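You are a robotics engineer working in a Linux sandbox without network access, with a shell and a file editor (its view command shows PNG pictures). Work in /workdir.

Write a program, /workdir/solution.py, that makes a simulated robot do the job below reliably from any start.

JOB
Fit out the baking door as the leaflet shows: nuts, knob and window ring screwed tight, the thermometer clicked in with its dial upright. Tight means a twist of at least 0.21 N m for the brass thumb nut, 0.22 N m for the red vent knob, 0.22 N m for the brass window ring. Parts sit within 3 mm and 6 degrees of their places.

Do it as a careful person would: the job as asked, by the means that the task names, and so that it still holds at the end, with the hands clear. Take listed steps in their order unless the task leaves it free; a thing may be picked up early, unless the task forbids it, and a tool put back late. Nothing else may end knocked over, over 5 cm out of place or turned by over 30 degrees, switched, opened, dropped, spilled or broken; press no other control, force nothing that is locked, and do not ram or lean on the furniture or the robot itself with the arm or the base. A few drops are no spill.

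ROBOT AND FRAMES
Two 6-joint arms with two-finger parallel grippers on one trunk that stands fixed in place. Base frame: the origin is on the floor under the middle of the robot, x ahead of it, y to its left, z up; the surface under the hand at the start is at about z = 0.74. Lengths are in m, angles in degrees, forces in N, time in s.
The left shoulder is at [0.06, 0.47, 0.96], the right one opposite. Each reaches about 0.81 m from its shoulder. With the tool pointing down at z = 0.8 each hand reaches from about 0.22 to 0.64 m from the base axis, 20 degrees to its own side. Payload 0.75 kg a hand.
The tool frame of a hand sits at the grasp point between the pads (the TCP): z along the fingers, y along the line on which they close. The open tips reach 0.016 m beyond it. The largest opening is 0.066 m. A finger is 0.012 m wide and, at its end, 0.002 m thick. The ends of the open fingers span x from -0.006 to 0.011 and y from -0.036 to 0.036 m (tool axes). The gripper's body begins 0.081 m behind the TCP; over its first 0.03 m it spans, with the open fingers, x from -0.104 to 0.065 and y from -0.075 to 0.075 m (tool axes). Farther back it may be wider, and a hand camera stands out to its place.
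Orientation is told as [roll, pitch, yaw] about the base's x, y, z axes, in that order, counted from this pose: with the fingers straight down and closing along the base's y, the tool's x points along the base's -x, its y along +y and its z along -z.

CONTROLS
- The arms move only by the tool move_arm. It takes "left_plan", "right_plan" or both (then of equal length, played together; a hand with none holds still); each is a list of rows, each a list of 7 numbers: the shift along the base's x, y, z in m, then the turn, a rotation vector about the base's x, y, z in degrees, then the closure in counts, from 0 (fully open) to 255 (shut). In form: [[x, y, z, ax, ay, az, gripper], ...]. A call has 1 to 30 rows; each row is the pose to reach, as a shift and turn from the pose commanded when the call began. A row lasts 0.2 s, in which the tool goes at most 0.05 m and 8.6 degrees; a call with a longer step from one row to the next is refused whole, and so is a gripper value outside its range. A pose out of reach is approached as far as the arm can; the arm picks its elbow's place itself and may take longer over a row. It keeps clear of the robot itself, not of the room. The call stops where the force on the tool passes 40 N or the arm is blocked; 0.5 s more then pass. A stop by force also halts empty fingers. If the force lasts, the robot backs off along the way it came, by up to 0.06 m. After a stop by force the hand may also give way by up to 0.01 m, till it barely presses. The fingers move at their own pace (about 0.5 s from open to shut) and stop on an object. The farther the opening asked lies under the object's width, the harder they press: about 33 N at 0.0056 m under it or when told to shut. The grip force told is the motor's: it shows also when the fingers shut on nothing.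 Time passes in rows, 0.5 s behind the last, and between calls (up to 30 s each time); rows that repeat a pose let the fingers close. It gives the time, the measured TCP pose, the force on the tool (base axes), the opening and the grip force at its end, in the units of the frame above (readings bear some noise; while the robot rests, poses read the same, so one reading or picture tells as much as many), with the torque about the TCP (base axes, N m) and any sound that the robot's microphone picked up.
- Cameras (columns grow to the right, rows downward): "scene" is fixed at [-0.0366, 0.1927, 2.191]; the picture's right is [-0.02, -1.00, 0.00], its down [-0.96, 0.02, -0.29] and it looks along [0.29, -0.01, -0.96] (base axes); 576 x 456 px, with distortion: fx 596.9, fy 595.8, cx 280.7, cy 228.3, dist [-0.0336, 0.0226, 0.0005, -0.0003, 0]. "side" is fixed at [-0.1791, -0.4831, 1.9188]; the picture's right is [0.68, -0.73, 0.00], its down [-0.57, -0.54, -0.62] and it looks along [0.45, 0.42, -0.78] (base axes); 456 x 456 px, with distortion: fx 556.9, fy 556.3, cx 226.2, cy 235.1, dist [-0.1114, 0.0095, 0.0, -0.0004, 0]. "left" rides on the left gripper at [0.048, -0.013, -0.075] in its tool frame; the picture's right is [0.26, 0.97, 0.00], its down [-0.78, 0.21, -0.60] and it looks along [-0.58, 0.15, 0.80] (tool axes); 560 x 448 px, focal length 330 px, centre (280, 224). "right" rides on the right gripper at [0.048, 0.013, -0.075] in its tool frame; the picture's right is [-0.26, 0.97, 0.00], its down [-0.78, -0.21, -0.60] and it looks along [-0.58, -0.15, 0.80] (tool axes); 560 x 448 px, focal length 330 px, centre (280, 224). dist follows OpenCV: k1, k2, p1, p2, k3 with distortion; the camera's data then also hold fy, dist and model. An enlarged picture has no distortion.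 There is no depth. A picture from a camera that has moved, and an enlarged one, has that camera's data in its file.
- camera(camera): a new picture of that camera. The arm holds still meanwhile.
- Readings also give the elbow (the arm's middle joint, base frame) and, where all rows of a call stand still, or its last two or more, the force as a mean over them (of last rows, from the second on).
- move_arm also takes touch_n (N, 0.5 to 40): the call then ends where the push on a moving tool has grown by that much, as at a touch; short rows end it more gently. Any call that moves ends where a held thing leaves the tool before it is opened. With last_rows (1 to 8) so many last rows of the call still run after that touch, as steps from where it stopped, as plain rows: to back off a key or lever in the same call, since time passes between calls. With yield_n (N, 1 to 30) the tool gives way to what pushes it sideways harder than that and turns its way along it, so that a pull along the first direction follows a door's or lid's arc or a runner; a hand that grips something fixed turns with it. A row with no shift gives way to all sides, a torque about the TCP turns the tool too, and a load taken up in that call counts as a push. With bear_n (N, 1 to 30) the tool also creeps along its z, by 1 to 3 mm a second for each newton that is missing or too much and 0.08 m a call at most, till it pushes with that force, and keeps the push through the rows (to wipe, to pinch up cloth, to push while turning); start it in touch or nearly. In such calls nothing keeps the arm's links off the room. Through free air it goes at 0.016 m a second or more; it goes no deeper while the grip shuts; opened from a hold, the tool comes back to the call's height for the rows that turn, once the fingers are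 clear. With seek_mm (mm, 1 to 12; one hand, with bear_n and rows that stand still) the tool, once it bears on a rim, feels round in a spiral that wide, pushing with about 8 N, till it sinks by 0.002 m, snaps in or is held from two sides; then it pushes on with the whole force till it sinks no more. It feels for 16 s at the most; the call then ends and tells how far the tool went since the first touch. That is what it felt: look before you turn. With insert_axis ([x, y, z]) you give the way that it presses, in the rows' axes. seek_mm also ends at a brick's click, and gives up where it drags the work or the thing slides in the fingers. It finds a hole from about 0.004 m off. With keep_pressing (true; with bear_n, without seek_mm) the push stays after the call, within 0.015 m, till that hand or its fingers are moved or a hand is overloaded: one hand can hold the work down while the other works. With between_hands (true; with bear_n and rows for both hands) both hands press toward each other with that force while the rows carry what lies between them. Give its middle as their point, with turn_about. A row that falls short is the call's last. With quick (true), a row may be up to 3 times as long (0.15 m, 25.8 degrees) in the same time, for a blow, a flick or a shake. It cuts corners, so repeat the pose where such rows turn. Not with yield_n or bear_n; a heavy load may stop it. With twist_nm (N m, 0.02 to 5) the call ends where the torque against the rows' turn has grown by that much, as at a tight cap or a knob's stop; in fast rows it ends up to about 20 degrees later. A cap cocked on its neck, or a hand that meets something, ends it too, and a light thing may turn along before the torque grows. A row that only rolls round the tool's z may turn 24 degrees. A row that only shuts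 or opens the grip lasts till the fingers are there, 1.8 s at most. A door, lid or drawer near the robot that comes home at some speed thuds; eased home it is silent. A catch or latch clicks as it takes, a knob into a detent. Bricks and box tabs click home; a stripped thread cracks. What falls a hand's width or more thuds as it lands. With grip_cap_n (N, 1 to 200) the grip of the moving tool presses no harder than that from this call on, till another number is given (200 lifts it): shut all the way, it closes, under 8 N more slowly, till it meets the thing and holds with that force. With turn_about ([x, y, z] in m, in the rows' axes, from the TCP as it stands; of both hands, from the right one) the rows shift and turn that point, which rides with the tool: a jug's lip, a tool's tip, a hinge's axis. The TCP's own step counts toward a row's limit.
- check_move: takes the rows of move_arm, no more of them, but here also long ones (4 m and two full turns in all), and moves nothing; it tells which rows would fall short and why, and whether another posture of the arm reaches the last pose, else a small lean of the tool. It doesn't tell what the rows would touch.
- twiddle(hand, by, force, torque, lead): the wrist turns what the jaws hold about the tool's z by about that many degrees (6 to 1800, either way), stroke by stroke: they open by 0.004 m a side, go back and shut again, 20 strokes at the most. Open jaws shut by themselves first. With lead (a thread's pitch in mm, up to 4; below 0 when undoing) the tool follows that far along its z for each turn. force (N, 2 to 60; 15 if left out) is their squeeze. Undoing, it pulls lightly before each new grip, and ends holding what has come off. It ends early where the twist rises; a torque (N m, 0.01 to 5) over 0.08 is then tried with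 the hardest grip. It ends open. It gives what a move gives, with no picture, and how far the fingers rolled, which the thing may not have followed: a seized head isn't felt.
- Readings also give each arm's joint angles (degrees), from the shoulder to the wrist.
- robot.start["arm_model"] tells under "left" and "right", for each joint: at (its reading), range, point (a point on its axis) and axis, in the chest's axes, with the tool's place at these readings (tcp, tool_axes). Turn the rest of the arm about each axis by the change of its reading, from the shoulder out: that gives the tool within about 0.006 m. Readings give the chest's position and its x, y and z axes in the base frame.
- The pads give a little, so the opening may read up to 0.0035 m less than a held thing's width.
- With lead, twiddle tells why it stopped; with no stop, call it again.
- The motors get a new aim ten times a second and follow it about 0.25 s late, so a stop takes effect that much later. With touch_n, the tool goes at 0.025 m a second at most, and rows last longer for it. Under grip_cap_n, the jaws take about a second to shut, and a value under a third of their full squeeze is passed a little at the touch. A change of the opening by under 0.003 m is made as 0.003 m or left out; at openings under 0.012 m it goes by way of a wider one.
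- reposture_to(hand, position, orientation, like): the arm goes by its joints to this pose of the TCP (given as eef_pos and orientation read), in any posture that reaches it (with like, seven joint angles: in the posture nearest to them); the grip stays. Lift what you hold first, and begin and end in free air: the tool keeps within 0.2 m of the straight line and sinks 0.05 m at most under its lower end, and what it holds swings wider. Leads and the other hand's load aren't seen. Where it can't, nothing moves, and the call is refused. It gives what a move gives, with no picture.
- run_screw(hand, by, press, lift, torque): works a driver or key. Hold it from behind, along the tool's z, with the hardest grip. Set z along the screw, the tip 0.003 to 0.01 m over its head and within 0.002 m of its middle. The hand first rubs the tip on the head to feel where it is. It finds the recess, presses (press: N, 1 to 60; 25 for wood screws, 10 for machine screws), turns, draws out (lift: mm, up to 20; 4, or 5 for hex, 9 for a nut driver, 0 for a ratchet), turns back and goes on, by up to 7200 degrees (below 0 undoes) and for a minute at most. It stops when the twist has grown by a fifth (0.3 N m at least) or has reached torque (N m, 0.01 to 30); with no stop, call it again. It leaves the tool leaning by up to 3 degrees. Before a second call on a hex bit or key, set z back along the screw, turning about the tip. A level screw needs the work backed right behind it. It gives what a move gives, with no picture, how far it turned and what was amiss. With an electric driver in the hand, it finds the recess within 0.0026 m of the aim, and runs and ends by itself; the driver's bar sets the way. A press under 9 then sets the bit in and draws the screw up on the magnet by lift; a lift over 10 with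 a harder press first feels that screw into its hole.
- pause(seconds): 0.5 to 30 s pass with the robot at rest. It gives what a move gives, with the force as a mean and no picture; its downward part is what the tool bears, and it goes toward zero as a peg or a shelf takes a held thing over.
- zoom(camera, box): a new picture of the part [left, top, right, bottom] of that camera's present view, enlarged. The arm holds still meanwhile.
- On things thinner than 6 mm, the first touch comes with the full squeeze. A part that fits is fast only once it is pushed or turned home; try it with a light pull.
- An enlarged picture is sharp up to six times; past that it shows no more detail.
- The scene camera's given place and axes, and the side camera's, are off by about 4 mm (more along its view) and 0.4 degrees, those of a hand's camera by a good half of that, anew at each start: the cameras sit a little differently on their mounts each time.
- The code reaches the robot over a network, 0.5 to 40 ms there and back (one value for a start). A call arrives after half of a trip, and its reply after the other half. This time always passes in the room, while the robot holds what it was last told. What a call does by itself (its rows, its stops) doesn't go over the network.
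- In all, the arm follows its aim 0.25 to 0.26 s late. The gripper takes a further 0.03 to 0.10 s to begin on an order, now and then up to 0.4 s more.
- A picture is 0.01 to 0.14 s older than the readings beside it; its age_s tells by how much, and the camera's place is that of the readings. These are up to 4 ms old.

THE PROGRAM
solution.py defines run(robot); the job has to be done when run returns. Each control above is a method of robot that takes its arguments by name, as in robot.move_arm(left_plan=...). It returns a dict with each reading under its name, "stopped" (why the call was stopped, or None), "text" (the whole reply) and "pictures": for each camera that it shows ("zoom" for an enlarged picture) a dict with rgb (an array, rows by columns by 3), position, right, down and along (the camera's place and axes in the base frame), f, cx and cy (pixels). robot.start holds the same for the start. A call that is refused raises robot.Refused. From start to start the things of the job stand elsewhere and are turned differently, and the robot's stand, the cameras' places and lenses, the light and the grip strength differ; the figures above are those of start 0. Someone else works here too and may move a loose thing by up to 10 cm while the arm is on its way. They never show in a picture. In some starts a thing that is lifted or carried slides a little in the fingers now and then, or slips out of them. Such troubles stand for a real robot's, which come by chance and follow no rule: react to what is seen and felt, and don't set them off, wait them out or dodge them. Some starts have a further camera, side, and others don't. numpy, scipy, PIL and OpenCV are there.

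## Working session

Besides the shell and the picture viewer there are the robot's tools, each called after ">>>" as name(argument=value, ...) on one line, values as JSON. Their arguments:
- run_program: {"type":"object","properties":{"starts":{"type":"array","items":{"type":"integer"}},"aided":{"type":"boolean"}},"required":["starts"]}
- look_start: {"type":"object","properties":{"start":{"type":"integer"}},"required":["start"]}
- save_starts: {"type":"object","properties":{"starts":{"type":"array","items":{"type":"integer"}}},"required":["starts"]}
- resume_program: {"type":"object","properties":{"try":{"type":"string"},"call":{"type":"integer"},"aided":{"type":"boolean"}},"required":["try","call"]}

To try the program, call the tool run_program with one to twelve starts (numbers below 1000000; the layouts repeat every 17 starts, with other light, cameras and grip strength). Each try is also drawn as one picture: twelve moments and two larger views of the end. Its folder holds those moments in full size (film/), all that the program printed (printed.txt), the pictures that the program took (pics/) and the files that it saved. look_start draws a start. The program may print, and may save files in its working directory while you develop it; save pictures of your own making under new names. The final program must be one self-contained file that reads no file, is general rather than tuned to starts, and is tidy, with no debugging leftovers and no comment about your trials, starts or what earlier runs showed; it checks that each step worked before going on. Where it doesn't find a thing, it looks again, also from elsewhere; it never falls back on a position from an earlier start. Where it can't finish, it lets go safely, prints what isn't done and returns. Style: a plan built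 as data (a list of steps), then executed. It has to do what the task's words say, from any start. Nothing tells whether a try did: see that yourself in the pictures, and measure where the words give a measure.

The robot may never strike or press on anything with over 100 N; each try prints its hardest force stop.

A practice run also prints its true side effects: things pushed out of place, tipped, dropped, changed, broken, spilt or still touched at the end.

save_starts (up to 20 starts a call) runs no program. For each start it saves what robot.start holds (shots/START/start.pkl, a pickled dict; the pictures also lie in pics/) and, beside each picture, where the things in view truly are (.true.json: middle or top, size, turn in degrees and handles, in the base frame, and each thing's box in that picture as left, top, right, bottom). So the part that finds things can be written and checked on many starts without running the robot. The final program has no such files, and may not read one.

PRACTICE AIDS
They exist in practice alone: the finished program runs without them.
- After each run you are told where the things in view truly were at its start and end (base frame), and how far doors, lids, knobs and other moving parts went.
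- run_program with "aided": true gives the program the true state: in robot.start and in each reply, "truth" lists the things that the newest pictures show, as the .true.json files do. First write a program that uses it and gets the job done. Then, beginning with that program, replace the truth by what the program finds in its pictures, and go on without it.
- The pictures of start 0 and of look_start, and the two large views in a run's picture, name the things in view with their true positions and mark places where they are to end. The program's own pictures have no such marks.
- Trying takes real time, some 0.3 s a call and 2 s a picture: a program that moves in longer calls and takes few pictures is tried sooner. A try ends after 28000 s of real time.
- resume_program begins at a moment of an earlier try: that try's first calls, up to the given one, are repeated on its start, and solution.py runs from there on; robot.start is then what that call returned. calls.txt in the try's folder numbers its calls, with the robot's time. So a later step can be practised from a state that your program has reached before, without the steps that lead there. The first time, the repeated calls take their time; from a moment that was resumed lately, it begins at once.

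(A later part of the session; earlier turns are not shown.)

>>> run_program(starts=[55,61,53,64,51,57,65,62,66,71,58,63], aided=true)

```text
start 55: the program ran to its end; ended at 350 s after 188 calls; force stops 0; side effects: door shutter is still touched; picture: runs/016_start55/film.png
truly, at the start (base frame, m): long ceramic spacer middle [0.264, 0.317, 0.758], turned 8.0 degrees; long ceramic spacer middle [0.381, 0.543, 0.758], turned -41.0 degrees; wooden handle bar middle [0.56, 0.434, 0.751], turned -8.0 degrees; steel vent disc middle [0.436, -0.198, 0.749], turned 84.0 degrees; short brass collar middle [0.622, -0.01, 0.748], turned 140.0 degrees; round sight glass middle [0.602, -0.163, 0.746], turned 109.0 degrees; stepped ceramic bush middle [0.412, -0.311, 0.754], turned 137.0 degrees; brass thumb nut middle [0.6, 0.364, 0.748], turned -139.0 degrees; brass thumb nut middle [0.235, 0.561, 0.748], turned 145.0 degrees; red vent knob middle [0.646, -0.306, 0.75], turned -147.0 degrees; brass window ring middle [0.607, 0.069, 0.752], turned -87.0 degrees; oven thermometer middle [0.451, 0.343, 0.767], turned -65.0 degrees; baking door middle [0.395, 0.09, 0.791], turned -90.0 degrees
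truly, at the end (base frame, m): long ceramic spacer middle [0.264, 0.317, 0.758], turned 8.0 degrees; long ceramic spacer middle [0.381, 0.543, 0.758], turned -41.0 degrees; wooden handle bar middle [0.56, 0.434, 0.751], turned -8.0 degrees; steel vent disc middle [0.433, -0.202, 0.749], turned 83.0 degrees; short brass collar middle [0.622, -0.01, 0.748], turned 140.0 degrees; round sight glass middle [0.602, -0.163, 0.746], turned 109.0 degrees; stepped ceramic bush middle [0.412, -0.311, 0.754], turned 137.0 degrees; brass thumb nut middle [0.6, 0.364, 0.748], turned -139.0 degrees; brass thumb nut middle [0.235, 0.561, 0.748], turned 145.0 degrees; red vent knob middle [0.646, -0.306, 0.75], turned -147.0 degrees; brass window ring middle [0.607, 0.069, 0.752], turned -87.0 degrees; oven thermometer middle [0.451, 0.343, 0.767], turned -65.0 degrees; baking door middle [0.395, 0.09, 0.791], turned -90.0 degrees
188 calls 1166 s ['fit vent disc: the fingers did not get round the vent disc', 'fit vent disc: the fingers did not get round the vent disc', 'fit vent disc: the fingers did not get round the vent disc', 'fit vent disc: the fingers did not get round the vent disc', 'fit vent disc: the fingers did not get round the vent disc', 'fit vent disc: the fingers did not get round the vent disc']

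start 61: the program ran to its end; ended at 697 s after 389 calls; force stops 0; side effects: none; picture: runs/016_start61/film.png
truly, at the start (base frame, m): long ceramic spacer middle [0.381, 0.356, 0.758], turned 98.0 degrees; long ceramic spacer middle [0.305, 0.438, 0.758], turned -105.0 degrees; wooden handle bar middle [0.615, 0.454, 0.751], turned 149.0 degrees; steel vent disc middle [0.316, -0.225, 0.749], turned -118.0 degrees; short brass collar middle [0.426, -0.391, 0.748], turned 2.0 degrees; round sight glass middle [0.331, -0.324, 0.746], turned 82.0 degrees; stepped ceramic bush middle [0.368, -0.389, 0.754], turned 145.0 degrees; brass thumb nut middle [0.474, 0.361, 0.748], turned -126.0 degrees; brass thumb nut middle [0.6, 0.062, 0.748], turned -48.0 degrees; red vent knob middle [0.682, -0.204, 0.75], turned -17.0 degrees; brass window ring middle [0.481, -0.472, 0.752], turned 145.0 degrees; oven thermometer middle [0.39, 0.553, 0.767], turned 179.0 degrees; baking door middle [0.395, 0.04, 0.791], turned -90.0 degrees
truly, at the end (base frame, m): long ceramic spacer middle [0.381, 0.356, 0.758], turned 98.0 degrees; long ceramic spacer middle [0.305, 0.438, 0.758], turned -105.0 degrees; wooden handle bar middle [0.615, 0.454, 0.751], turned 149.0 degrees; steel vent disc middle [0.295, 0.04, 0.781], turned 1.0 degrees; short brass collar middle [0.295, 0.041, 0.798], turned 47.0 degrees; round sight glass middle [0.331, -0.324, 0.746], turned 82.0 degrees; stepped ceramic bush middle [0.475, 0.105, 0.774], turned -153.0 degrees; brass thumb nut middle [0.474, 0.361, 0.748], turned -126.0 degrees; brass thumb nut middle [0.6, 0.062, 0.748], turned -48.0 degrees; red vent knob middle [0.295, 0.04, 0.816], turned -25.0 degrees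; brass window ring middle [0.481, -0.472, 0.752], turned 145.0 degrees; oven thermometer middle [0.475, 0.105, 0.777], turned -89.0 degrees; red sealing ring middle [0.35, -1.03, 0.755], turned -90.0 degrees
389 calls 2751 s []

start 53: the program ran to its end; ended at 720 s after 418 calls; force stops 0; side effects: none; picture: runs/016_start53/film.png
truly, at the start (base frame, m): long ceramic spacer middle [0.238, 0.305, 0.758], turned -58.0 degrees; long ceramic spacer middle [0.272, 0.477, 0.758], turned 20.0 degrees; wooden handle bar middle [0.532, 0.283, 0.751], turned 13.0 degrees; steel vent disc middle [0.326, -0.281, 0.749], turned 71.0 degrees; short brass collar middle [0.474, -0.384, 0.748], turned 152.0 degrees; round sight glass middle [0.579, -0.417, 0.746], turned 169.0 degrees; stepped ceramic bush middle [0.367, -0.414, 0.754], turned 152.0 degrees; brass thumb nut middle [0.419, 0.485, 0.748], turned 54.0 degrees; brass thumb nut middle [0.374, 0.294, 0.748], turned 63.0 degrees; red vent knob middle [0.616, -0.114, 0.75], turned 154.0 degrees; brass window ring middle [0.455, -0.218, 0.752], turned 83.0 degrees; oven thermometer middle [0.453, 0.382, 0.767], turned -139.0 degrees; baking door middle [0.395, 0.04, 0.791], turned -90.0 degrees
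truly, at the end (base frame, m): long ceramic spacer middle [0.238, 0.305, 0.758], turned -58.0 degrees; long ceramic spacer middle [0.272, 0.477, 0.758], turned 20.0 degrees; wooden handle bar middle [0.532, 0.283, 0.751], turned 13.0 degrees; steel vent disc middle [0.295, 0.04, 0.781], turned 1.0 degrees; short brass collar middle [0.295, 0.04, 0.798], turned -148.0 degrees; round sight glass middle [0.579, -0.417, 0.746], turned 169.0 degrees; stepped ceramic bush middle [0.475, 0.105, 0.774], turned -161.0 degrees; brass thumb nut middle [0.419, 0.485, 0.748], turned 54.0 degrees; brass thumb nut middle [0.374, 0.294, 0.748], turned 63.0 degrees; red vent knob middle [0.295, 0.04, 0.816], turned 161.0 degrees; brass window ring middle [0.455, -0.218, 0.752], turned 83.0 degrees; oven thermometer middle [0.475, 0.105, 0.777], turned -89.0 degrees
418 calls 2786 s []

start 64: the program ran to its end; ended at 735 s after 419 calls; force stops 0; side effects: none; picture: runs/016_start64/film.png
truly, at the start (base frame, m): long ceramic spacer middle [0.294, 0.43, 0.758], turned 176.0 degrees; long ceramic spacer middle [0.542, 0.3, 0.758], turned -168.0 degrees; wooden handle bar middle [0.484, 0.374, 0.751], turned -94.0 degrees; steel vent disc middle [0.627, -0.297, 0.749], turned -3.0 degrees; short brass collar middle [0.425, -0.332, 0.748], turned 17.0 degrees; round sight glass middle [0.599, -0.139, 0.746], turned -116.0 degrees; stepped ceramic bush middle [0.314, -0.421, 0.754], turned 139.0 degrees; brass thumb nut middle [0.391, 0.307, 0.748], turned 132.0 degrees; brass thumb nut middle [0.649, 0.272, 0.748], turned -84.0 degrees; red vent knob middle [0.472, -0.443, 0.75], turned 119.0 degrees; brass window ring middle [0.348, -0.263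, 0.752], turned 108.0 degrees; oven thermometer middle [0.281, 0.308, 0.767], turned 7.0 degrees
truly, at the end (base frame, m): long ceramic spacer middle [0.294, 0.43, 0.758], turned 176.0 degrees; long ceramic spacer middle [0.542, 0.3, 0.758], turned -168.0 degrees; wooden handle bar middle [0.484, 0.374, 0.751], turned -94.0 degrees; steel vent disc middle [0.295, -0.01, 0.781], turned -1.0 degrees; short brass collar middle [0.295, -0.009, 0.798], turned 62.0 degrees; round sight glass middle [0.599, -0.139, 0.746], turned -116.0 degrees; stepped ceramic bush middle [0.475, 0.055, 0.774], turned 150.0 degrees; brass thumb nut middle [0.391, 0.307, 0.748], turned 132.0 degrees; brass thumb nut middle [0.649, 0.272, 0.748], turned -84.0 degrees; red vent knob middle [0.295, -0.01, 0.816], turned 171.0 degrees; brass window ring middle [0.348, -0.263, 0.752], turned 108.0 degrees; oven thermometer middle [0.475, 0.055, 0.778], turned -91.0 degrees; red sealing ring middle [0.35, -1.08, 0.755], turned -90.0 degrees
419 calls 3068 s []

start 51: the program ran to its end; ended at 736 s after 423 calls; force stops 0; side effects: none; picture: runs/016_start51/film.png
truly, at the start (base frame, m): long ceramic spacer middle [0.608, 0.334, 0.758], turned 108.0 degrees; long ceramic spacer middle [0.339, 0.422, 0.758], turned -89.0 degrees; wooden handle bar middle [0.468, 0.562, 0.751], turned -90.0 degrees; steel vent disc middle [0.297, -0.085, 0.749], turned -71.0 degrees; short brass collar middle [0.409, -0.129, 0.748], turned -66.0 degrees; round sight glass middle [0.608, 0.2, 0.746], turned 107.0 degrees; stepped ceramic bush middle [0.367, -0.202, 0.754], turned -124.0 degrees; brass thumb nut middle [0.274, 0.436, 0.748], turned 132.0 degrees;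 brass thumb nut middle [0.563, 0.534, 0.748], turned 62.0 degrees; red vent knob middle [0.586, -0.221, 0.75], turned 122.0 degrees; brass window ring middle [0.438, -0.053, 0.752], turned 103.0 degrees; oven thermometer middle [0.332, 0.56, 0.756], turned 158.0 degrees; baking door middle [0.395, 0.19, 0.791], turned -90.0 degrees
truly, at the end (base frame, m): long ceramic spacer middle [0.608, 0.334, 0.758], turned 108.0 degrees; long ceramic spacer middle [0.339, 0.422, 0.758], turned -89.0 degrees; wooden handle bar middle [0.468, 0.562, 0.751], turned -90.0 degrees; steel vent disc middle [0.296, 0.19, 0.781], turned -90.0 degrees; short brass collar middle [0.295, 0.19, 0.798], turned 35.0 degrees; round sight glass middle [0.608, 0.2, 0.746], turned 107.0 degrees; stepped ceramic bush middle [0.475, 0.255, 0.774], turned -58.0 degrees; brass thumb nut middle [0.274, 0.436, 0.748], turned 132.0 degrees; brass thumb nut middle [0.563, 0.534, 0.748], turned 62.0 degrees; red vent knob middle [0.295, 0.19, 0.816], turned 98.0 degrees; brass window ring middle [0.438, -0.053, 0.752], turned 103.0 degrees; oven thermometer middle [0.475, 0.255, 0.777], turned -88.0 degrees; red sealing ring middle [0.35, -0.88, 0.755], turned -90.0 degrees
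423 calls 2981 s []

start 57: the program ran to its end; ended at 655 s after 369 calls; force stops 0; side effects: none; picture: runs/016_start57/film.png
truly, at the start (base frame, m): long ceramic spacer middle [0.442, 0.388, 0.758], turned 42.0 degrees; long ceramic spacer middle [0.464, 0.457, 0.758], turned 13.0 degrees; wooden handle bar middle [0.361, 0.311, 0.751], turned 1.0 degrees; steel vent disc middle [0.293, -0.163, 0.749], turned -101.0 degrees; short brass collar middle [0.445, -0.248, 0.748], turned 124.0 degrees; round sight glass middle [0.401, -0.19, 0.746], turned -141.0 degrees; stepped ceramic bush middle [0.605, 0.089, 0.754], turned -49.0 degrees; brass thumb nut middle [0.282, 0.407, 0.748], turned 107.0 degrees; brass thumb nut middle [0.261, 0.46, 0.748], turned 90.0 degrees; red vent knob middle [0.302, -0.331, 0.75], turned 158.0 degrees; brass window ring middle [0.61, -0.254, 0.752], turned -151.0 degrees; oven thermometer middle [0.291, 0.59, 0.767], turned -146.0 degrees; baking door middle [0.395, 0.09, 0.791], turned -90.0 degrees
truly, at the end (base frame, m): long ceramic spacer middle [0.442, 0.388, 0.758], turned 42.0 degrees; long ceramic spacer middle [0.464, 0.457, 0.758], turned 13.0 degrees; wooden handle bar middle [0.361, 0.311, 0.751], turned 1.0 degrees; steel vent disc middle [0.295, 0.091, 0.781], turned 180.0 degrees; short brass collar middle [0.295, 0.09, 0.798], turned 152.0 degrees; round sight glass middle [0.401, -0.19, 0.746], turned -141.0 degrees; stepped ceramic bush middle [0.475, 0.155, 0.774], turned -94.0 degrees; brass thumb nut middle [0.282, 0.407, 0.748], turned 107.0 degrees; brass thumb nut middle [0.261, 0.46, 0.748], turned 90.0 degrees; red vent knob middle [0.295, 0.09, 0.816], turned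 103.0 degrees; brass window ring middle [0.61, -0.254, 0.752], turned -151.0 degrees; oven thermometer middle [0.475, 0.155, 0.777], turned -89.0 degrees
369 calls 2828 s []

start 65: the program ran to its end; ended at 724 s after 407 calls; force stops 0; side effects: none; picture: runs/016_start65/film.png
truly, at the start (base frame, m): long ceramic spacer middle [0.278, 0.382, 0.758], turned 81.0 degrees; long ceramic spacer middle [0.423, 0.642, 0.758], turned -66.0 degrees; wooden handle bar middle [0.583, 0.405, 0.751], turned -11.0 degrees; steel vent disc middle [0.349, -0.122, 0.749], turned -83.0 degrees; short brass collar middle [0.482, -0.092, 0.748], turned 63.0 degrees; round sight glass middle [0.626, -0.248, 0.746], turned 134.0 degrees; stepped ceramic bush middle [0.46, -0.349, 0.754], turned -40.0 degrees; brass thumb nut middle [0.401, 0.372, 0.748], turned -158.0 degrees; brass thumb nut middle [0.419, 0.44, 0.748], turned -164.0 degrees; red vent knob middle [0.471, -0.217, 0.75], turned 116.0 degrees; brass window ring middle [0.588, -0.105, 0.752], turned -79.0 degrees; oven thermometer middle [0.34, 0.45, 0.767], turned 99.0 degrees; baking door middle [0.445, 0.14, 0.791], turned -90.0 degrees
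truly, at the end (base frame, m): long ceramic spacer middle [0.278, 0.382, 0.758], turned 81.0 degrees; long ceramic spacer middle [0.423, 0.642, 0.758], turned -66.0 degrees; wooden handle bar middle [0.583, 0.405, 0.751], turned -11.0 degrees; steel vent disc middle [0.344, 0.142, 0.781], turned -1.0 degrees; short brass collar middle [0.344, 0.142, 0.798], turned 43.0 degrees; round sight glass middle [0.626, -0.248, 0.746], turned 134.0 degrees; stepped ceramic bush middle [0.524, 0.206, 0.774], turned 30.0 degrees; brass thumb nut middle [0.401, 0.372, 0.748], turned -158.0 degrees; brass thumb nut middle [0.419, 0.44, 0.748], turned -164.0 degrees; red vent knob middle [0.344, 0.141, 0.816], turned 29.0 degrees; brass window ring middle [0.588, -0.105, 0.752], turned -79.0 degrees; oven thermometer middle [0.524, 0.205, 0.777], turned -90.0 degrees; red sealing ring middle [0.4, -0.93, 0.755], turned -90.0 degrees
407 calls 3014 s []

start 62: the program ran to its end; ended at 1035 s after 672 calls; force stops 3, the hardest at 44 N; side effects: none; picture: runs/016_start62/film.png
truly, at the start (base frame, m): long ceramic spacer middle [0.59, 0.315, 0.758], turned 167.0 degrees; long ceramic spacer middle [0.39, 0.555, 0.758], turned -75.0 degrees; wooden handle bar middle [0.652, 0.467, 0.751], turned -44.0 degrees; steel vent disc middle [0.499, -0.379, 0.749], turned 4.0 degrees; short brass collar middle [0.332, -0.236, 0.748], turned -123.0 degrees; round sight glass middle [0.444, -0.151, 0.746], turned -131.0 degrees; stepped ceramic bush middle [0.661, -0.16, 0.754], turned 170.0 degrees; brass thumb nut middle [0.521, 0.381, 0.748], turned -132.0 degrees; brass thumb nut middle [0.397, 0.38, 0.748], turned 59.0 degrees; red vent knob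 middle [0.553, -0.165, 0.75], turned -2.0 degrees; brass window ring middle [0.615, -0.405, 0.752], turned -112.0 degrees; oven thermometer middle [0.46, 0.485, 0.778], turned -90.0 degrees; baking door middle [0.495, 0.09, 0.791], turned -90.0 degrees
truly, at the end (base frame, m): long ceramic spacer middle [0.59, 0.315, 0.758], turned 167.0 degrees; long ceramic spacer middle [0.39, 0.555, 0.758], turned -75.0 degrees; wooden handle bar middle [0.652, 0.467, 0.751], turned -44.0 degrees; steel vent disc middle [0.499, -0.379, 0.749], turned 4.0 degrees; short brass collar middle [0.332, -0.236, 0.748], turned -123.0 degrees; round sight glass middle [0.575, 0.025, 0.79], turned 177.0 degrees; stepped ceramic bush middle [0.575, 0.155, 0.774], turned -180.0 degrees; brass thumb nut middle [0.521, 0.381, 0.748], turned -132.0 degrees; brass thumb nut middle [0.397, 0.38, 0.748], turned 59.0 degrees; red vent knob middle [0.553, -0.165, 0.75], turned -2.0 degrees; brass window ring middle [0.575, 0.025, 0.789], turned -142.0 degrees; oven thermometer middle [0.575, 0.155, 0.778], turned -91.0 degrees
672 calls 4022 s ['click thermometer: the left arm stopped in row 4 (left hand): the for', 'click thermometer: the left arm stopped in row 5 (left hand): the for', 'click thermometer: the thermometer did not click in', 'click thermometer: the left arm stopped in row 4 (left hand): the for']

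start 66: the program ran to its end; ended at 836 s after 484 calls; force stops 0; side effects: none; picture: runs/016_start66/film.png
truly, at the start (base frame, m): long ceramic spacer middle [0.292, 0.308, 0.758], turned -17.0 degrees; long ceramic spacer middle [0.453, 0.266, 0.758], turned -146.0 degrees; wooden handle bar middle [0.491, 0.48, 0.751], turned -61.0 degrees; steel vent disc middle [0.35, -0.228, 0.749], turned 146.0 degrees; short brass collar middle [0.448, -0.308, 0.748], turned 147.0 degrees; round sight glass middle [0.49, -0.36, 0.746], turned 177.0 degrees; stepped ceramic bush middle [0.365, -0.335, 0.754], turned -154.0 degrees; brass thumb nut middle [0.523, 0.284, 0.748], turned -63.0 degrees; brass thumb nut middle [0.625, 0.428, 0.748], turned -152.0 degrees; red vent knob middle [0.661, -0.301, 0.75], turned 112.0 degrees; brass window ring middle [0.503, -0.229, 0.752], turned 15.0 degrees; oven thermometer middle [0.323, 0.528, 0.767], turned 132.0 degrees; baking door middle [0.445, 0.04, 0.791], turned -90.0 degrees; leaflet middle [0.772, 0.123, 0.873], turned -86.0 degrees
truly, at the end (base frame, m): long ceramic spacer middle [0.292, 0.308, 0.758], turned -17.0 degrees; long ceramic spacer middle [0.453, 0.266, 0.758], turned -146.0 degrees; wooden handle bar middle [0.491, 0.48, 0.751], turned -61.0 degrees; steel vent disc middle [0.35, -0.228, 0.749], turned 146.0 degrees; short brass collar middle [0.448, -0.308, 0.748], turned 147.0 degrees; round sight glass middle [0.525, -0.024, 0.79], turned -165.0 degrees; stepped ceramic bush middle [0.525, 0.105, 0.774], turned -121.0 degrees; brass thumb nut middle [0.523, 0.284, 0.748], turned -63.0 degrees; brass thumb nut middle [0.625, 0.428, 0.748], turned -152.0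 degrees; red vent knob middle [0.661, -0.301, 0.75], turned 112.0 degrees; brass window ring middle [0.525, -0.025, 0.789], turned 3.0 degrees; oven thermometer middle [0.525, 0.105, 0.778], turned -90.0 degrees; red sealing ring middle [0.4, -1.03, 0.755], turned -90.0 degrees
484 calls 3071 s []

start 71: the program ran to its end; ended at 1014 s after 518 calls; force stops 0; side effects: none; picture: runs/016_start71/film.png
truly, at the start (base frame, m): long ceramic spacer middle [0.239, 0.455, 0.758], turned -114.0 degrees; long ceramic spacer middle [0.714, 0.367, 0.758], turned -126.0 degrees; wooden handle bar middle [0.491, 0.537, 0.751], turned -107.0 degrees; steel vent disc middle [0.3, -0.21, 0.749], turned 166.0 degrees; short brass collar middle [0.503, -0.348, 0.748], turned -85.0 degrees; round sight glass middle [0.416, -0.249, 0.746], turned -12.0 degrees; stepped ceramic bush middle [0.686, -0.171, 0.754], turned 99.0 degrees; brass thumb nut middle [0.404, 0.583, 0.748], turned -167.0 degrees; brass thumb nut middle [0.242, 0.362, 0.748], turned 50.0 degrees; red vent knob middle [0.42, -0.342, 0.75], turned -10.0 degrees; brass window ring middle [0.409, -0.173, 0.752], turned 164.0 degrees; oven thermometer middle [0.352, 0.455, 0.767], turned -10.0 degrees; baking door middle [0.395, 0.09, 0.791], turned -90.0 degrees; leaflet middle [0.697, 0.116, 0.873], turned -93.0 degrees
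truly, at the end (base frame, m): long ceramic spacer middle [0.38, 0.165, 0.79], turned -159.0 degrees; long ceramic spacer middle [0.38, 0.015, 0.79], turned 145.0 degrees; wooden handle bar middle [0.38, 0.089, 0.819], turned 90.0 degrees; steel vent disc middle [0.296, 0.09, 0.781], turned 90.0 degrees; round sight glass middle [0.416, -0.249, 0.746], turned -12.0 degrees; stepped ceramic bush middle [0.686, -0.171, 0.754], turned 99.0 degrees; brass thumb nut middle [0.38, 0.165, 0.838], turned 122.0 degrees; brass thumb nut middle [0.38, 0.015, 0.838], turned 142.0 degrees; red vent knob middle [0.295, 0.09, 0.818], turned 80.0 degrees; brass window ring middle [0.409, -0.173, 0.752], turned 164.0 degrees; oven thermometer middle [0.352, 0.455, 0.767], turned -10.0 degrees; baking door middle [0.395, 0.09, 0.791], turned -90.0 degrees; red sealing ring middle [0.35, -0.98, 0.755], turned -90.0 degrees; leaflet middle [0.697, 0.116, 0.873], turned -93.0 degrees
518 calls 4311 s ['CAP in screw vent knob']

start 58: the program ran to its end; ended at 984 s after 524 calls; force stops 0; side effects: door knob is still touched; picture: runs/016_start58/film.png
truly, at the start (base frame, m): long ceramic spacer middle [0.247, 0.277, 0.758], turned 31.0 degrees; long ceramic spacer middle [0.393, 0.249, 0.758], turned -92.0 degrees; wooden handle bar middle [0.602, 0.335, 0.751], turned 168.0 degrees; steel vent disc middle [0.6, -0.323, 0.749], turned -100.0 degrees; short brass collar middle [0.23, -0.478, 0.748], turned -135.0 degrees; round sight glass middle [0.471, -0.308, 0.746], turned -123.0 degrees; stepped ceramic bush middle [0.62, -0.142, 0.754], turned 80.0 degrees; brass thumb nut middle [0.297, 0.239, 0.748], turned -164.0 degrees; brass thumb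 nut middle [0.544, 0.412, 0.748], turned -24.0 degrees; red vent knob middle [0.463, -0.469, 0.75], turned 68.0 degrees; brass window ring middle [0.375, -0.265, 0.752], turned 172.0 degrees; oven thermometer middle [0.382, 0.319, 0.767], turned 96.0 degrees; baking door middle [0.395, -0.01, 0.791], turned -90.0 degrees
truly, at the end (base frame, m): long ceramic spacer middle [0.38, -0.086, 0.79], turned 136.0 degrees; long ceramic spacer middle [0.38, 0.064, 0.79], turned -62.0 degrees; wooden handle bar middle [0.381, -0.011, 0.819], turned 90.0 degrees; steel vent disc middle [0.294, -0.01, 0.781], turned 0.0 degrees; short brass collar middle [0.295, -0.01, 0.798], turned -15.0 degrees; round sight glass middle [0.471, -0.308, 0.746], turned -123.0 degrees; stepped ceramic bush middle [0.62, -0.142, 0.754], turned 80.0 degrees; brass thumb nut middle [0.38, 0.065, 0.838], turned -178.0 degrees; brass thumb nut middle [0.38, -0.085, 0.838], turned -124.0 degrees; red vent knob middle [0.295, -0.01, 0.817], turned 37.0 degrees; brass window ring middle [0.375, -0.265, 0.752], turned 172.0 degrees; oven thermometer middle [0.382, 0.319, 0.767], turned 96.0 degrees; baking door middle [0.395, -0.01, 0.791], turned -90.0 degrees
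524 calls 4308 s ['CAP in screw vent knob']

start 63: the program ran to its end; ended at 1011 s after 534 calls; force stops 0; side effects: door knob is still touched; picture: runs/016_start63/film.png
truly, at the start (base frame, m): long ceramic spacer middle [0.524, 0.333, 0.758], turned 46.0 degrees; long ceramic spacer middle [0.287, 0.603, 0.758], turned 157.0 degrees; wooden handle bar middle [0.466, 0.419, 0.751], turned 93.0 degrees; steel vent disc middle [0.296, -0.225, 0.749], turned -79.0 degrees; short brass collar middle [0.573, -0.159, 0.748], turned -29.0 degrees; round sight glass middle [0.249, -0.358, 0.746], turned -89.0 degrees; stepped ceramic bush middle [0.41, -0.37, 0.754], turned 56.0 degrees; brass thumb nut middle [0.351, 0.322, 0.748], turned 66.0 degrees; brass thumb nut middle [0.255, 0.312, 0.748], turned 88.0 degrees; red vent knob middle [0.467, -0.269, 0.75], turned 175.0 degrees; brass window ring middle [0.657, -0.092, 0.752], turned -59.0 degrees; oven thermometer middle [0.395, 0.511, 0.756], turned -48.0 degrees; baking door middle [0.395, 0.09, 0.791], turned -90.0 degrees
truly, at the end (base frame, m): long ceramic spacer middle [0.38, 0.015, 0.79], turned 1.0 degrees; long ceramic spacer middle [0.38, 0.165, 0.79], turned 82.0 degrees; wooden handle bar middle [0.381, 0.09, 0.819], turned 90.0 degrees; steel vent disc middle [0.296, 0.09, 0.781], turned -180.0 degrees; short brass collar middle [0.295, 0.091, 0.798], turned 17.0 degrees; round sight glass middle [0.249, -0.358, 0.746], turned -89.0 degrees; stepped ceramic bush middle [0.41, -0.37, 0.754], turned 56.0 degrees; brass thumb nut middle [0.38, 0.165, 0.838], turned 52.0 degrees; brass thumb nut middle [0.38, 0.015, 0.838], turned 151.0 degrees; red vent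 knob middle [0.295, 0.09, 0.817], turned 106.0 degrees; brass window ring middle [0.657, -0.092, 0.752], turned -59.0 degrees; oven thermometer middle [0.393, 0.512, 0.755], turned -48.0 degrees; baking door middle [0.395, 0.09, 0.791], turned -90.0 degrees; red sealing ring middle [0.35, -0.98, 0.755], turned -90.0 degrees
534 calls 4306 s ['CAP in screw vent knob']
```

```bash
cd /workdir; grep -n -A26 "===== fit vent disc 0" runs/016_start55/dev.txt | cut -c1-230; grep -n "take\|TROUBLE\|settle\|slide" runs/016_start55/dev.txt | cut -c1-200 | tail -32
```

```text
32:[48 123] ===== fit vent disc 0 real 481
33-[48 123] take vent disc right 330 16 0 [ 430.93 -198.67  740.  ] tilt 0
34-[50 134]   swing r 1 q [ 33.  19. 102.   9.  43. -24.] miss [-0.65  0.66  0.25 -0.15  0.05 -0.08]
35-[51 135]   glide r z 814.7 miss [ 1.3   0.1   0.31 -0.12  0.1  -0.1 ] w 66.0
36-[52 135] locate sight_loose vent disc share 0.96 n 218 sc 0.43 d [-1.04 -0.12 -0.16  0.    0.02  0.28] tilt 0.0 T [(array([  41., -288.,    9.]), 84.0, 0)]
37-[53 137]   glide r z 781.0 miss [-1.4   0.18 -1.1  -0.07  0.04 -0.04] w 40.0
38-[55 141]   settle [ 0.13  0.22 -0.06] [-0.61  0.94  0.27] q [ 34.  31. 107.  13.  25. -29.]
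39-[56 142]   slide [  0.06   0.11 -15.06] went [ -0.18   0.66 -11.91   0.17  -0.12   0.11] F [-1.9 -2.5  9.4]
40-[57 143]   slide [ 0.15 -0.22 -4.65] went [ 1.27  1.2  -0.04  0.33 -0.37 -0.03] F [-3.4 -2.6 15.7]
41-[58 144]   slide [-0.49 -0.82 -4.61] went [ 1.47  0.92 -0.04  0.34 -0.37  0.07] F [-6.3 -5.  24.1]
42-[58 144] TROUBLE the fingers did not get round the vent disc ['fit', 'fetch', 'take', 'straddle']
43-[58 144] ===== fit vent disc 1 real 556
44-[59 145]   open 54 w 54.3 0.0 went [ 1.57 -1.67  0.49  0.02 -0.13 -0.33]
45-[60 147]   glide r z 819.6 miss [-0.76 -0.07 -2.55  0.08  0.22 -0.  ] w 54.3
46-[62 148]   open 66 w 66.0 0.1 went [-0.95 -2.12  4.76  0.66 -0.32  0.3 ]
47-[63 150]   glide l z 1053.5 miss [ 0.17 -0.47  0.56  0.18 -0.14  0.18] w 66.0
48-[65 152]   glide r z 883.9 miss [-1.   -0.16 -1.36 -0.06  0.21 -0.22] w 66.0
49-[66 158]   swing r 1 q [-77.   1.  96.  -0.  82.   2.] miss [-0.3   1.58 -0.72  0.14 -0.08  0.01]
50-[74 158] survey [0.39 0.09 0.74] -0.1496798074730309 [('sight glass', array([ 597., -164.,  740.]), 0), ('bush', array([ 407., -312.,  740.]), 0), ('window ring', array([604.,  69., 740.]), 0), ('thermometer', array([460., 316.
51-[74 158] take vent disc right 240 16 0 [ 431.89 -194.96  740.  ] tilt 0
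52-[75 174]   swing r 1 q [ 43.  26.  90. -17.  61.  90.] miss [-0.86 -0.57 -0.42 -0.41  0.07  0.05]
53-[76 175]   glide r z 814.7 miss [ 0.86  0.43 -0.21 -0.09 -0.1   0.  ] w 66.0
54-[77 175] locate sight_loose vent disc share 0.91 n 214 sc 0.49 d [-1.   -3.14 -0.38  0.18 -0.07  0.4 ] tilt 0.2 T [(array([  42., -285.,    9.]), 83.0, 0)]
55-[78 177]   glide r z 780.8 miss [ 0.86  0.89  0.52 -0.14 -0.16  0.33] w 40.0
56-[80 181]   settle [-0.77 -0.14 -0.36] [-0.   -0.14  0.25] q [ 43.  37.  95. -21.  47.  96.]
57-[81 182]   slide [ -0.36  -0.03 -15.37] went [  0.14   0.72 -12.35   0.11  -0.33   0.09] F [-0.6  1.1  7. ]
58-[82 183]   slide [-0.44 -0.4  -4.52] went [ 0.39  0.39 -0.21  0.09 -0.19  0.16] F [-2.2 -0.6 15.3]
41:[58 144]   slide [-0.49 -0.82 -4.61] went [ 1.47  0.92 -0.04  0.34 -0.37  0.07] F [-6.3 -5.  24.1]
42:[58 144] TROUBLE the fingers did not get round the vent disc ['fit', 'fetch', 'take', 'straddle']
51:[74 158] take vent disc right 240 16 0 [ 431.89 -194.96  740.  ] tilt 0
56:[80 181]   settle [-0.77 -0.14 -0.36] [-0.   -0.14  0.25] q [ 43.  37.  95. -21.  47.  96.]
57:[81 182]   slide [ -0.36  -0.03 -15.37] went [  0.14   0.72 -12.35   0.11  -0.33   0.09] F [-0.6  1.1  7. ]
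58:[82 183]   slide [-0.44 -0.4  -4.52] went [ 0.39  0.39 -0.21  0.09 -0.19  0.16] F [-2.2 -0.6 15.3]
59:[83 184]   slide [-0.63 -0.59 -4.31] went [ 0.31  0.3  -0.   -0.05 -0.21  0.13] F [-4.  -1.  21.5]
60:[83 184] TROUBLE the fingers did not get round the vent disc ['fit', 'fetch', 'take', 'straddle']
70:[100 199] take vent disc right 150 16 0 [ 429.52 -198.75  740.  ] tilt 0
75:[107 225]   settle [0.17 0.26 0.36] [ 0.56 -0.62  0.02] q [  30.   41.   85.   17.   60. -121.]
76:[108 226]   slide [  0.08   0.13 -14.7 ] went [  1.14   1.63 -10.98   0.22  -0.18  -0.08] F [-8.6 -5.   7.1]
77:[109 227]   slide [-0.49 -0.68 -5.22] went [ 0.97  0.98 -0.32  0.31 -0.37  0.17] F [-7.6 -5.3 13. ]
78:[110 228]   slide [-0.97 -1.17 -4.9 ] went [ 1.27  1.09 -0.22  0.37 -0.29 -0.14] F [-4.9 -3.7 17.6]
79:[110 228] TROUBLE the fingers did not get round the vent disc ['fit', 'fetch', 'take', 'straddle']
88:[127 245] take vent disc right 30 16 0 [ 428.86 -199.88  740.  ] tilt 0
93:[133 264]   settle [0.32 0.15 0.57] [ 0.31 -0.1   0.39] q [ 38.  31. 107.  -9.  26.  24.]
94:[134 266]   slide [  0.15   0.09 -14.44] went [  0.43   1.02 -10.75   0.23  -0.33   0.14] F [-1.2 -1.4 10.2]
95:[135 267]   slide [-0.06 -0.42 -5.19] went [ 1.27  1.18 -0.25  0.35 -0.39  0.06] F [-4.9 -2.9 17.6]
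96:[136 268]   slide [-0.7  -1.01 -4.94] went [ 1.48  1.47 -0.06  0.38 -0.49 -0.04] F [-4.3 -1.5 21.2]
97:[136 268] TROUBLE the fingers did not get round the vent disc ['fit', 'fetch', 'take', 'straddle']
107:[153 282] take vent disc right 30 16 0 [ 431.13 -200.85  740.  ] tilt 0
112:[159 305]   settle [-0.13 -0.12  1.1 ] [ 0.18  0.23 -0.16] q [ 29.  37.  94.  22.  48. -97.]
113:[160 306]   slide [ -0.06  -0.06 -13.94] went [ -0.17   0.54 -10.55   0.17  -0.14   0.05] F [ 0.9 -0.8  7.8]
114:[161 307]   slide [ 0.03 -0.33 -4.89] went [ 0.38  0.2  -0.21  0.16 -0.14 -0.05] F [-4. -4. 14.]
115:[162 308]   slide [-0.17 -0.43 -4.68] went [ 1.29  0.71 -0.02  0.25 -0.1  -0.26] F [-1.2 -4.2 21.9]
116:[162 308] TROUBLE the fingers did not get round the vent disc ['fit', 'fetch', 'take', 'straddle']
125:[179 323] take vent disc right 300 16 0 [ 427.92 -201.78  740.  ] tilt 0
130:[185 347]   settle [ 0.17 -0.1   0.24] [0.03 0.11 0.23] q [ 42.  39.  89. -18.  57. 121.]
131:[186 348]   slide [  0.13  -0.03 -14.8 ] went [  0.33  -0.07 -11.46   0.08  -0.17   0.06] F [-0.7  0.6  8.3]
132:[187 349]   slide [-0.04  0.01 -4.85] went [ 0.2   0.2  -0.3  -0.06 -0.13  0.03] F [-6.  -3.9 17.2]
133:[188 350]   slide [-0.15 -0.09 -4.55] went [ 0.61  0.69 -0.11 -0.02 -0.21  0.16] F [-7.8 -4.7 21. ]
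134:[188 350] TROUBLE the fingers did not get round the vent disc ['fit', 'fetch', 'take', 'straddle']
```

```bash
cd /workdir; sed -n '/===== fit thermometer 0/,$p' runs/016_start62/dev.txt | grep -v "swing\|glide\|survey\|slide" | cut -c1-210 | tail -110
```

```text
[499 779] door left True [-0.48  0.   -0.54 -0.    0.07  0.05]
[500 779] locate sight_seated thermometer share 0.36 n 53 sc 0.60 d [-2.17  0.15  1.71 -0.08  0.   -0.  ] tilt 0.1 T [(array([78., 64., 59.]), -92.0, 4)]
[500 779] seated thermometer False 21.9
[504 787]   settle [-0.57 -0.19 -0.29] [0.24 0.03 0.2 ] q [-37.  51.  51.  20.  69. -69.]
[505 789]   press 1 went [-0.82 -2.06 -1.04 -0.39  0.15  0.09] miss [  0.3    1.98 -26.14] F [ 4.4 -3.8  5.4]
[506 791]   press 5 went [-2.23 -2.33 -2.99 -0.59  0.39 -0.05] miss [  2.64   4.49 -23.11] F [-0.4 -0.6  9.3]
[507 792]   press 5 went [-0.78 -0.11 -0.36 -0.4   0.47 -0.16] miss [  3.56   4.73 -22.71] F [ 2.4 -3.2 12.6]
[508 794]   press 9 went [-0.39  0.27 -0.14 -0.46  0.33  0.1 ] miss [  4.04   4.58 -22.54] F [10.2 -8.4 20.1]
[509 796]   press 13 went [-0.86  0.35 -0.2  -0.74  0.74 -0.01] miss [  5.12   4.44 -22.29] F [ 1.9 -0.9 22.3]
[510 798]   press 17 went [-0.56 -0.03 -0.71 -0.79  0.83  0.1 ] miss [  5.92   4.7  -21.52] F [-5.3  4.4 25.3]
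[511 799]   press 21 went [ 1.56  1.99 -0.99 -1.1   0.79  0.32] miss [  4.6    3.01 -20.49] F [ 7.9 -3.5 30.6]
[512 800]   TEXT move_arm stopped in row 4 (left hand): the force on the tool passed its limit at 44 N (the readings are from after the stop); the commanded pose is now the measured one |  | ['stopped in row 4 
[512 800] TROUBLE the left arm stopped in row 4 (left hand): the force on the tool passed its limit at 44 N (the readings are from after the stop); the commanded pose is now the measured one ['click', 'press', 
[512 800] ===== click thermometer 1 real 3084
[513 802]   open 48 w 48.0 0.0 went [ 0.39  0.36  0.24  0.21 -0.23  0.02]
[516 805]   open 66 w 66.0 0.0 went [-1.55  2.59  3.91 -0.48 -0.13 -0.01]
[528 814] turning left 355 24 80
[532 828] door left True [ 0.12  0.26  0.07  0.02 -0.1   0.03]
[533 828] locate sight_seated thermometer share 0.57 n 84 sc 0.57 d [-1.    0.69 -2.17 -0.01  0.36  0.  ] tilt 0.4 T [(array([79., 65., 54.]), -95.0, 2)]
[533 828] seated thermometer True 19.7
[536 834]   settle [ 0.01 -0.62  0.34] [ 0.27 -0.08  0.25] q [-34.  44.  66.  12.  51. -36.]
[537 836]   press 1 went [-0.99  0.52 -2.53  0.01  0.2   0.09] miss [  1.06  -1.15 -21.85] F [-2.5  0.9  5.3]
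[538 838]   press 1 went [-0.1 -0.1 -0.1 -0.   0.  -0. ] miss [  1.16  -1.05 -21.75] F [-0.7  0.   7.2]
[539 839]   press 5 went [-1.56  0.18 -0.36 -0.06  0.4   0.08] miss [  2.83  -1.22 -21.37] F [-0.4 -0.3 13. ]
[540 841]   press 9 went [-1.02  0.42 -0.07 -0.13  0.6   0.26] miss [  4.03  -1.62 -21.25] F [-9.1  7.5 15.2]
[541 843]   press 13 went [-2.09  0.7  -0.83 -0.19  1.    0.24] miss [  6.4   -2.28 -20.36] F [-9.5  7.4 20.3]
[542 844]   press 17 went [-0.39  0.14 -0.3   0.07  0.78  0.35] miss [  7.01  -2.46 -20.02] F [-10.2   7.6  25.1]
[543 846]   press 21 went [-0.43  0.22  0.12 -0.24  0.61  0.34] miss [  7.62  -2.63 -20.11] F [-10.2   7.7  30.2]
[544 848]   press 25 went [ 0.22  0.2  -0.03 -0.1   0.99  0.2 ] miss [  7.68  -2.81 -20.03] F [-10.3   9.   31.7]
[545 850]   press 29 went [ 0.09  0.36 -0.11 -0.22  0.8   0.16] miss [  7.83  -3.11 -19.89] F [-9.7  8.2 36.6]
[546 851]   TEXT move_arm stopped in row 5 (left hand): the force on the tool passed its limit at 40 N (the readings are from after the stop); the commanded pose is now the measured one |  | ['stopped in row 5 
[546 851] TROUBLE the left arm stopped in row 5 (left hand): the force on the tool passed its limit at 40 N (the readings are from after the stop); the commanded pose is now the measured one ['click', 'press', 
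[546 851] ===== click thermometer 2 real 3295
[547 852]   open 48 w 48.0 0.0 went [0.01 0.02 0.39 0.01 0.1  0.01]
[550 856]   open 66 w 66.0 0.0 went [ 0.03 -0.29 -3.29  0.48  0.13  0.01]
[562 865] turning left 330 30 65
[566 879] door left None [-0.11  0.65 -0.39  0.04  0.03  0.04]
[567 879] locate sight_seated thermometer share 0.50 n 68 sc 0.64 d [-1.29  0.8  -1.74 -0.15 -0.18 -0.  ] tilt 0.2 T [(array([80., 65., 54.]), -92.0, 2)]
[567 879] seated thermometer True 18.0
[570 884]   settle [-0.3  -0.46  0.52] [-0.03  0.05  0.47] q [-30.  39.  78.  -2.  35.   0.]
[571 886]   press 1 went [ 0.08 -0.01 -0.79 -0.05 -0.08 -0.01] miss [ -0.4   -0.43 -21.69] F [ 4.2 -2.8  7.6]
[572 888]   press 5 went [-0.47  0.22 -0.22  0.1   0.17  0.01] miss [  0.12  -0.68 -21.45] F [-2.2  1.  10.9]
[573 890]   press 9 went [-0.68  0.4  -0.41  0.17  0.13  0.05] miss [  0.83  -1.13 -21.02] F [-3.1  1.1 18.6]
[574 891]   press 13 went [-2.29  1.3  -4.3   0.5   0.86  0.03] miss [  3.36  -2.57 -16.62] F [ 1.4  0.4 18.5]
[575 893]   press 13 went [-1.04  0.65 -3.26  0.29  0.52  0.11] miss [  4.54  -3.32 -13.31] F [-5.3  2.8 17.8]
[576 895]   press 13 went [ 0.15 -0.06 -0.14  0.08  0.3   0.07] miss [  4.47  -3.29 -13.15] F [-7.   3.8 19.4]
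[577 896]   press 17 went [ 0.17 -0.06  0.05  0.33  0.38 -0.03] miss [  4.41  -3.31 -13.16] F [-0.7 -0.3 25.9]
[578 898]   press 21 went [-0.35  0.21 -0.12  0.27  0.3   0.16] miss [  4.84  -3.61 -13.  ] F [-4.   2.2 28.5]
[579 900]   press 25 went [-0.63  0.45 -0.05  0.25  0.43  0.03] miss [  5.59  -4.13 -12.9 ] F [-5.6  4.1 31.7]
[580 902]   press 29 went [-0.91  0.55 -0.36  0.34  0.6   0.23] miss [  6.66  -4.8  -12.48] F [-5.1  3.3 35.1]
[581 903]   press 33 went [ 0.08 -0.04  0.04  0.3   0.51  0.04] miss [  6.72  -4.85 -12.47] F [-5.7  3.7 38.7]
[582 905]   open 34 w 34.0 0.6 went [ 1.45 -1.14  0.24 -0.29 -0.3   0.14]
[584 906] door left True [-0.44  0.62 -1.06 -0.02  0.06  0.08]
[585 906] locate sight_seated thermometer share 0.52 n 68 sc 0.53 d [-1.25  0.69 -7.23 -0.09 -0.02 -0.  ] tilt 0.1 T [(array([80., 65., 46.]), -93.0, 2)]
[585 906] seated thermometer True 10.8
[587 910] door left True [ 0.1   0.18  0.05 -0.04 -0.01  0.01]
[588 910] locate sight_seated thermometer share 0.50 n 75 sc 0.51 d [-1.4   0.67  0.65 -0.   -0.05 -0.  ] tilt 0.0 T [(array([80., 65., 46.]), -93.0, 2)]
[588 910] seated thermometer True 11.4
[590 913] door left True [-0.6  -0.1  -0.35  0.08  0.09 -0.01]
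[591 913] locate sight_seated thermometer share 0.43 n 44 sc 0.59 d [-1.46  0.84 -1.51 -0.12 -0.08 -0.  ] tilt 0.1 T [(array([80., 65., 46.]), -93.0, 2)]
[591 913] seated thermometer False 11.4
[593 919] door left True [ 0.57  0.65 -0.13 -0.02 -0.09  0.05]
[594 919] locate sight_seated thermometer share 0.55 n 82 sc 0.58 d [-1.29  0.72 -0.56 -0.13 -0.04  0.  ] tilt 0.1 T [(array([80., 65., 46.]), -93.0, 2)]
[594 919] seated thermometer True 10.9
[594 919] TROUBLE the thermometer did not click in ['click']
[594 919] ===== click thermometer 3 real 3582
[595 921]   open 66 w 66.0 0.1 went [ 0.55 -0.7   1.3  -0.   -0.27 -0.12]
[598 924]   open 66 w 66.0 0.1 went [-0.56  0.62 -4.19  0.7   0.07 -0.19]
[610 932] turning left 355 18 90
[614 946] door left None [-0.28  0.44 -0.13  0.03  0.06  0.02]
[615 946] locate sight_seated thermometer share 0.54 n 79 sc 0.53 d [-1.22  0.67 -0.35 -0.05  0.1   0.  ] tilt 0.1 T [(array([80., 65., 46.]), -93.0, 2)]
[615 946] seated thermometer True 10.5
[618 951]   settle [ 0.31  0.02 -0.13] [-0.01 -0.16  0.12] q [-33.  48.  58.   8.  60. -32.]
[619 953]   press 1 went [-0.79  0.62 -2.92  0.11  0.19  0.12] miss [  1.15  -0.64 -12.71] F [ 1.2 -0.6  5.4]
[620 955]   press 1 went [-0.2 -0.2 -0.2 -0.   0.  -0. ] miss [  1.35  -0.43 -12.5 ] F [-1.1  0.   5.8]
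[621 956]   press 5 went [-0.29 -0.16 -0.33 -0.07  0.21 -0.02] miss [  1.7   -0.25 -12.16] F [ 3.  -2.  12.9]
[622 958]   press 9 went [-1.07  0.57 -0.26 -0.16  0.41  0.16] miss [  2.89  -0.78 -11.89] F [-2.8  1.5 17.2]
[623 960]   press 13 went [-1.04  0.09 -0.28  0.05  0.59  0.23] miss [  4.11  -0.89 -11.58] F [-10.4   6.6  19. ]
[624 962]   press 17 went [-1.83  0.35 -3.55 -0.01  1.    0.31] miss [ 6.23 -1.25 -8.01] F [-4.3  2.3 22. ]
[625 963]   press 17 went [ 0.35 -0.1  -0.59 -0.04  0.6   0.12] miss [ 6.05 -1.13 -7.41] F [-10.6   7.3  23.5]
[626 965]   press 21 went [ 0.05  0.1  -0.39 -0.13  0.61  0.09] miss [ 6.18 -1.2  -7.  ] F [-4.9  3.7 30.7]
[627 967]   press 25 went [ 0.25  0.32 -0.01 -0.32  0.72  0.16] miss [ 6.14 -1.43 -6.97] F [-13.3   9.7  32. ]
[628 968]   press 29 went [ 0.14  0.28 -0.08 -0.16  0.5   0.29] miss [ 6.15 -1.66 -6.89] F [-6.6  5.  35.8]
[629 970]   TEXT move_arm stopped in row 4 (left hand): the force on the tool passed its limit at 40 N (the readings are from after the stop); the commanded pose is now the measured one |  | ['stopped in row 4 
[629 970] TROUBLE the left arm stopped in row 4 (left hand): the force on the tool passed its limit at 40 N (the readings are from after the stop); the commanded pose is now the measured one ['click', 'press', 
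[629 970] ===== click thermometer 4 real 3789
[630 972]   open 48 w 48.0 0.1 went [ 0.5   0.08  0.52  0.09 -0.11  0.02]
[633 975]   open 66 w 66.0 0.1 went [-0.37 -0.29 -3.49  0.46  0.22  0.01]
[646 986] turning left 325 18 50
[650 999] door left True [ 0.4   0.64 -0.19  0.01 -0.02  0.07]
[651 999] locate sight_seated thermometer share 0.45 n 66 sc 0.67 d [-1.36  0.62 -3.16 -0.08 -0.23 -0.  ] tilt 0.2 T [(array([80., 65., 42.]), -91.0, 2)]
[651 999] seated thermometer True 7.4
[654 1006]   settle [-0.32  0.39 -0.36] [-0.27  0.19  0.18] q [-30.  47.  61.  -4.  56.   6.]
[655 1007]   press 1 went [-2.17  1.36 -4.06  0.21  0.47  0.07] miss [ 1.98 -1.03 -8.63] F [ 1.3 -2.1  3.1]
[656 1009]   press 1 went [-0.48  0.62 -0.32  0.12  0.16 -0.09] miss [ 2.51 -1.69 -8.3 ] F [-5.2  3.4  5.8]
[657 1011]   press 5 went [-0.15  0.33 -0.25  0.29  0.4   0.13] miss [ 2.78 -2.1  -8.04] F [-10.    5.5  10.3]
[658 1012]   press 9 went [-0.46  0.22 -0.44  0.23  0.32  0.02] miss [ 3.34 -2.4  -7.59] F [-10.7   5.9  15.4]
[659 1014]   press 13 went [-0.56  0.33 -0.44  0.24  0.33 -0.08] miss [ 4.   -2.79 -7.13] F [-9.6  5.  21.2]
[660 1016]   press 17 went [-1.89  1.29 -3.83  0.75  1.06  0.15] miss [ 6.2  -4.3  -3.27] F [-10.    5.   23.8]
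[661 1018]   press 17 went [ 0.26 -0.29 -0.05  0.42  0.43  0.06] miss [ 6.07 -4.14 -3.21] F [-14.    8.3  25.6]
[662 1019]   TEXT move_arm None |  | ['heard: snap']
[662 1019]   press 21 went [-0.05 -0.09 -0.04  0.37  0.35 -0.05] miss [ 6.22 -4.16 -3.16] F [-13.5   7.6  29. ]
[663 1021]   open 34 w 34.0 0.0 went [-0.05 -0.33  0.05 -0.3  -0.41  0.07]
[664 1022] ===== turn upright thermometer 0 real 3987
[664 1022] turning left 325 18 60
[667 1026] door left True [ 0.11  0.53 -0.61 -0.02 -0.02  0.03]
[668 1026] locate sight_seated thermometer share 0.42 n 61 sc 0.71 d [-1.36  0.69  3.73 -0.1  -0.19 -0.  ] tilt 0.2 T [(array([80., 65., 38.]), -91.0, 2)]
[668 1026] seated thermometer False 0.0
[669 1026] needle 120.96989041342064
[669 1026] ===== clear for 0 real 4003
```

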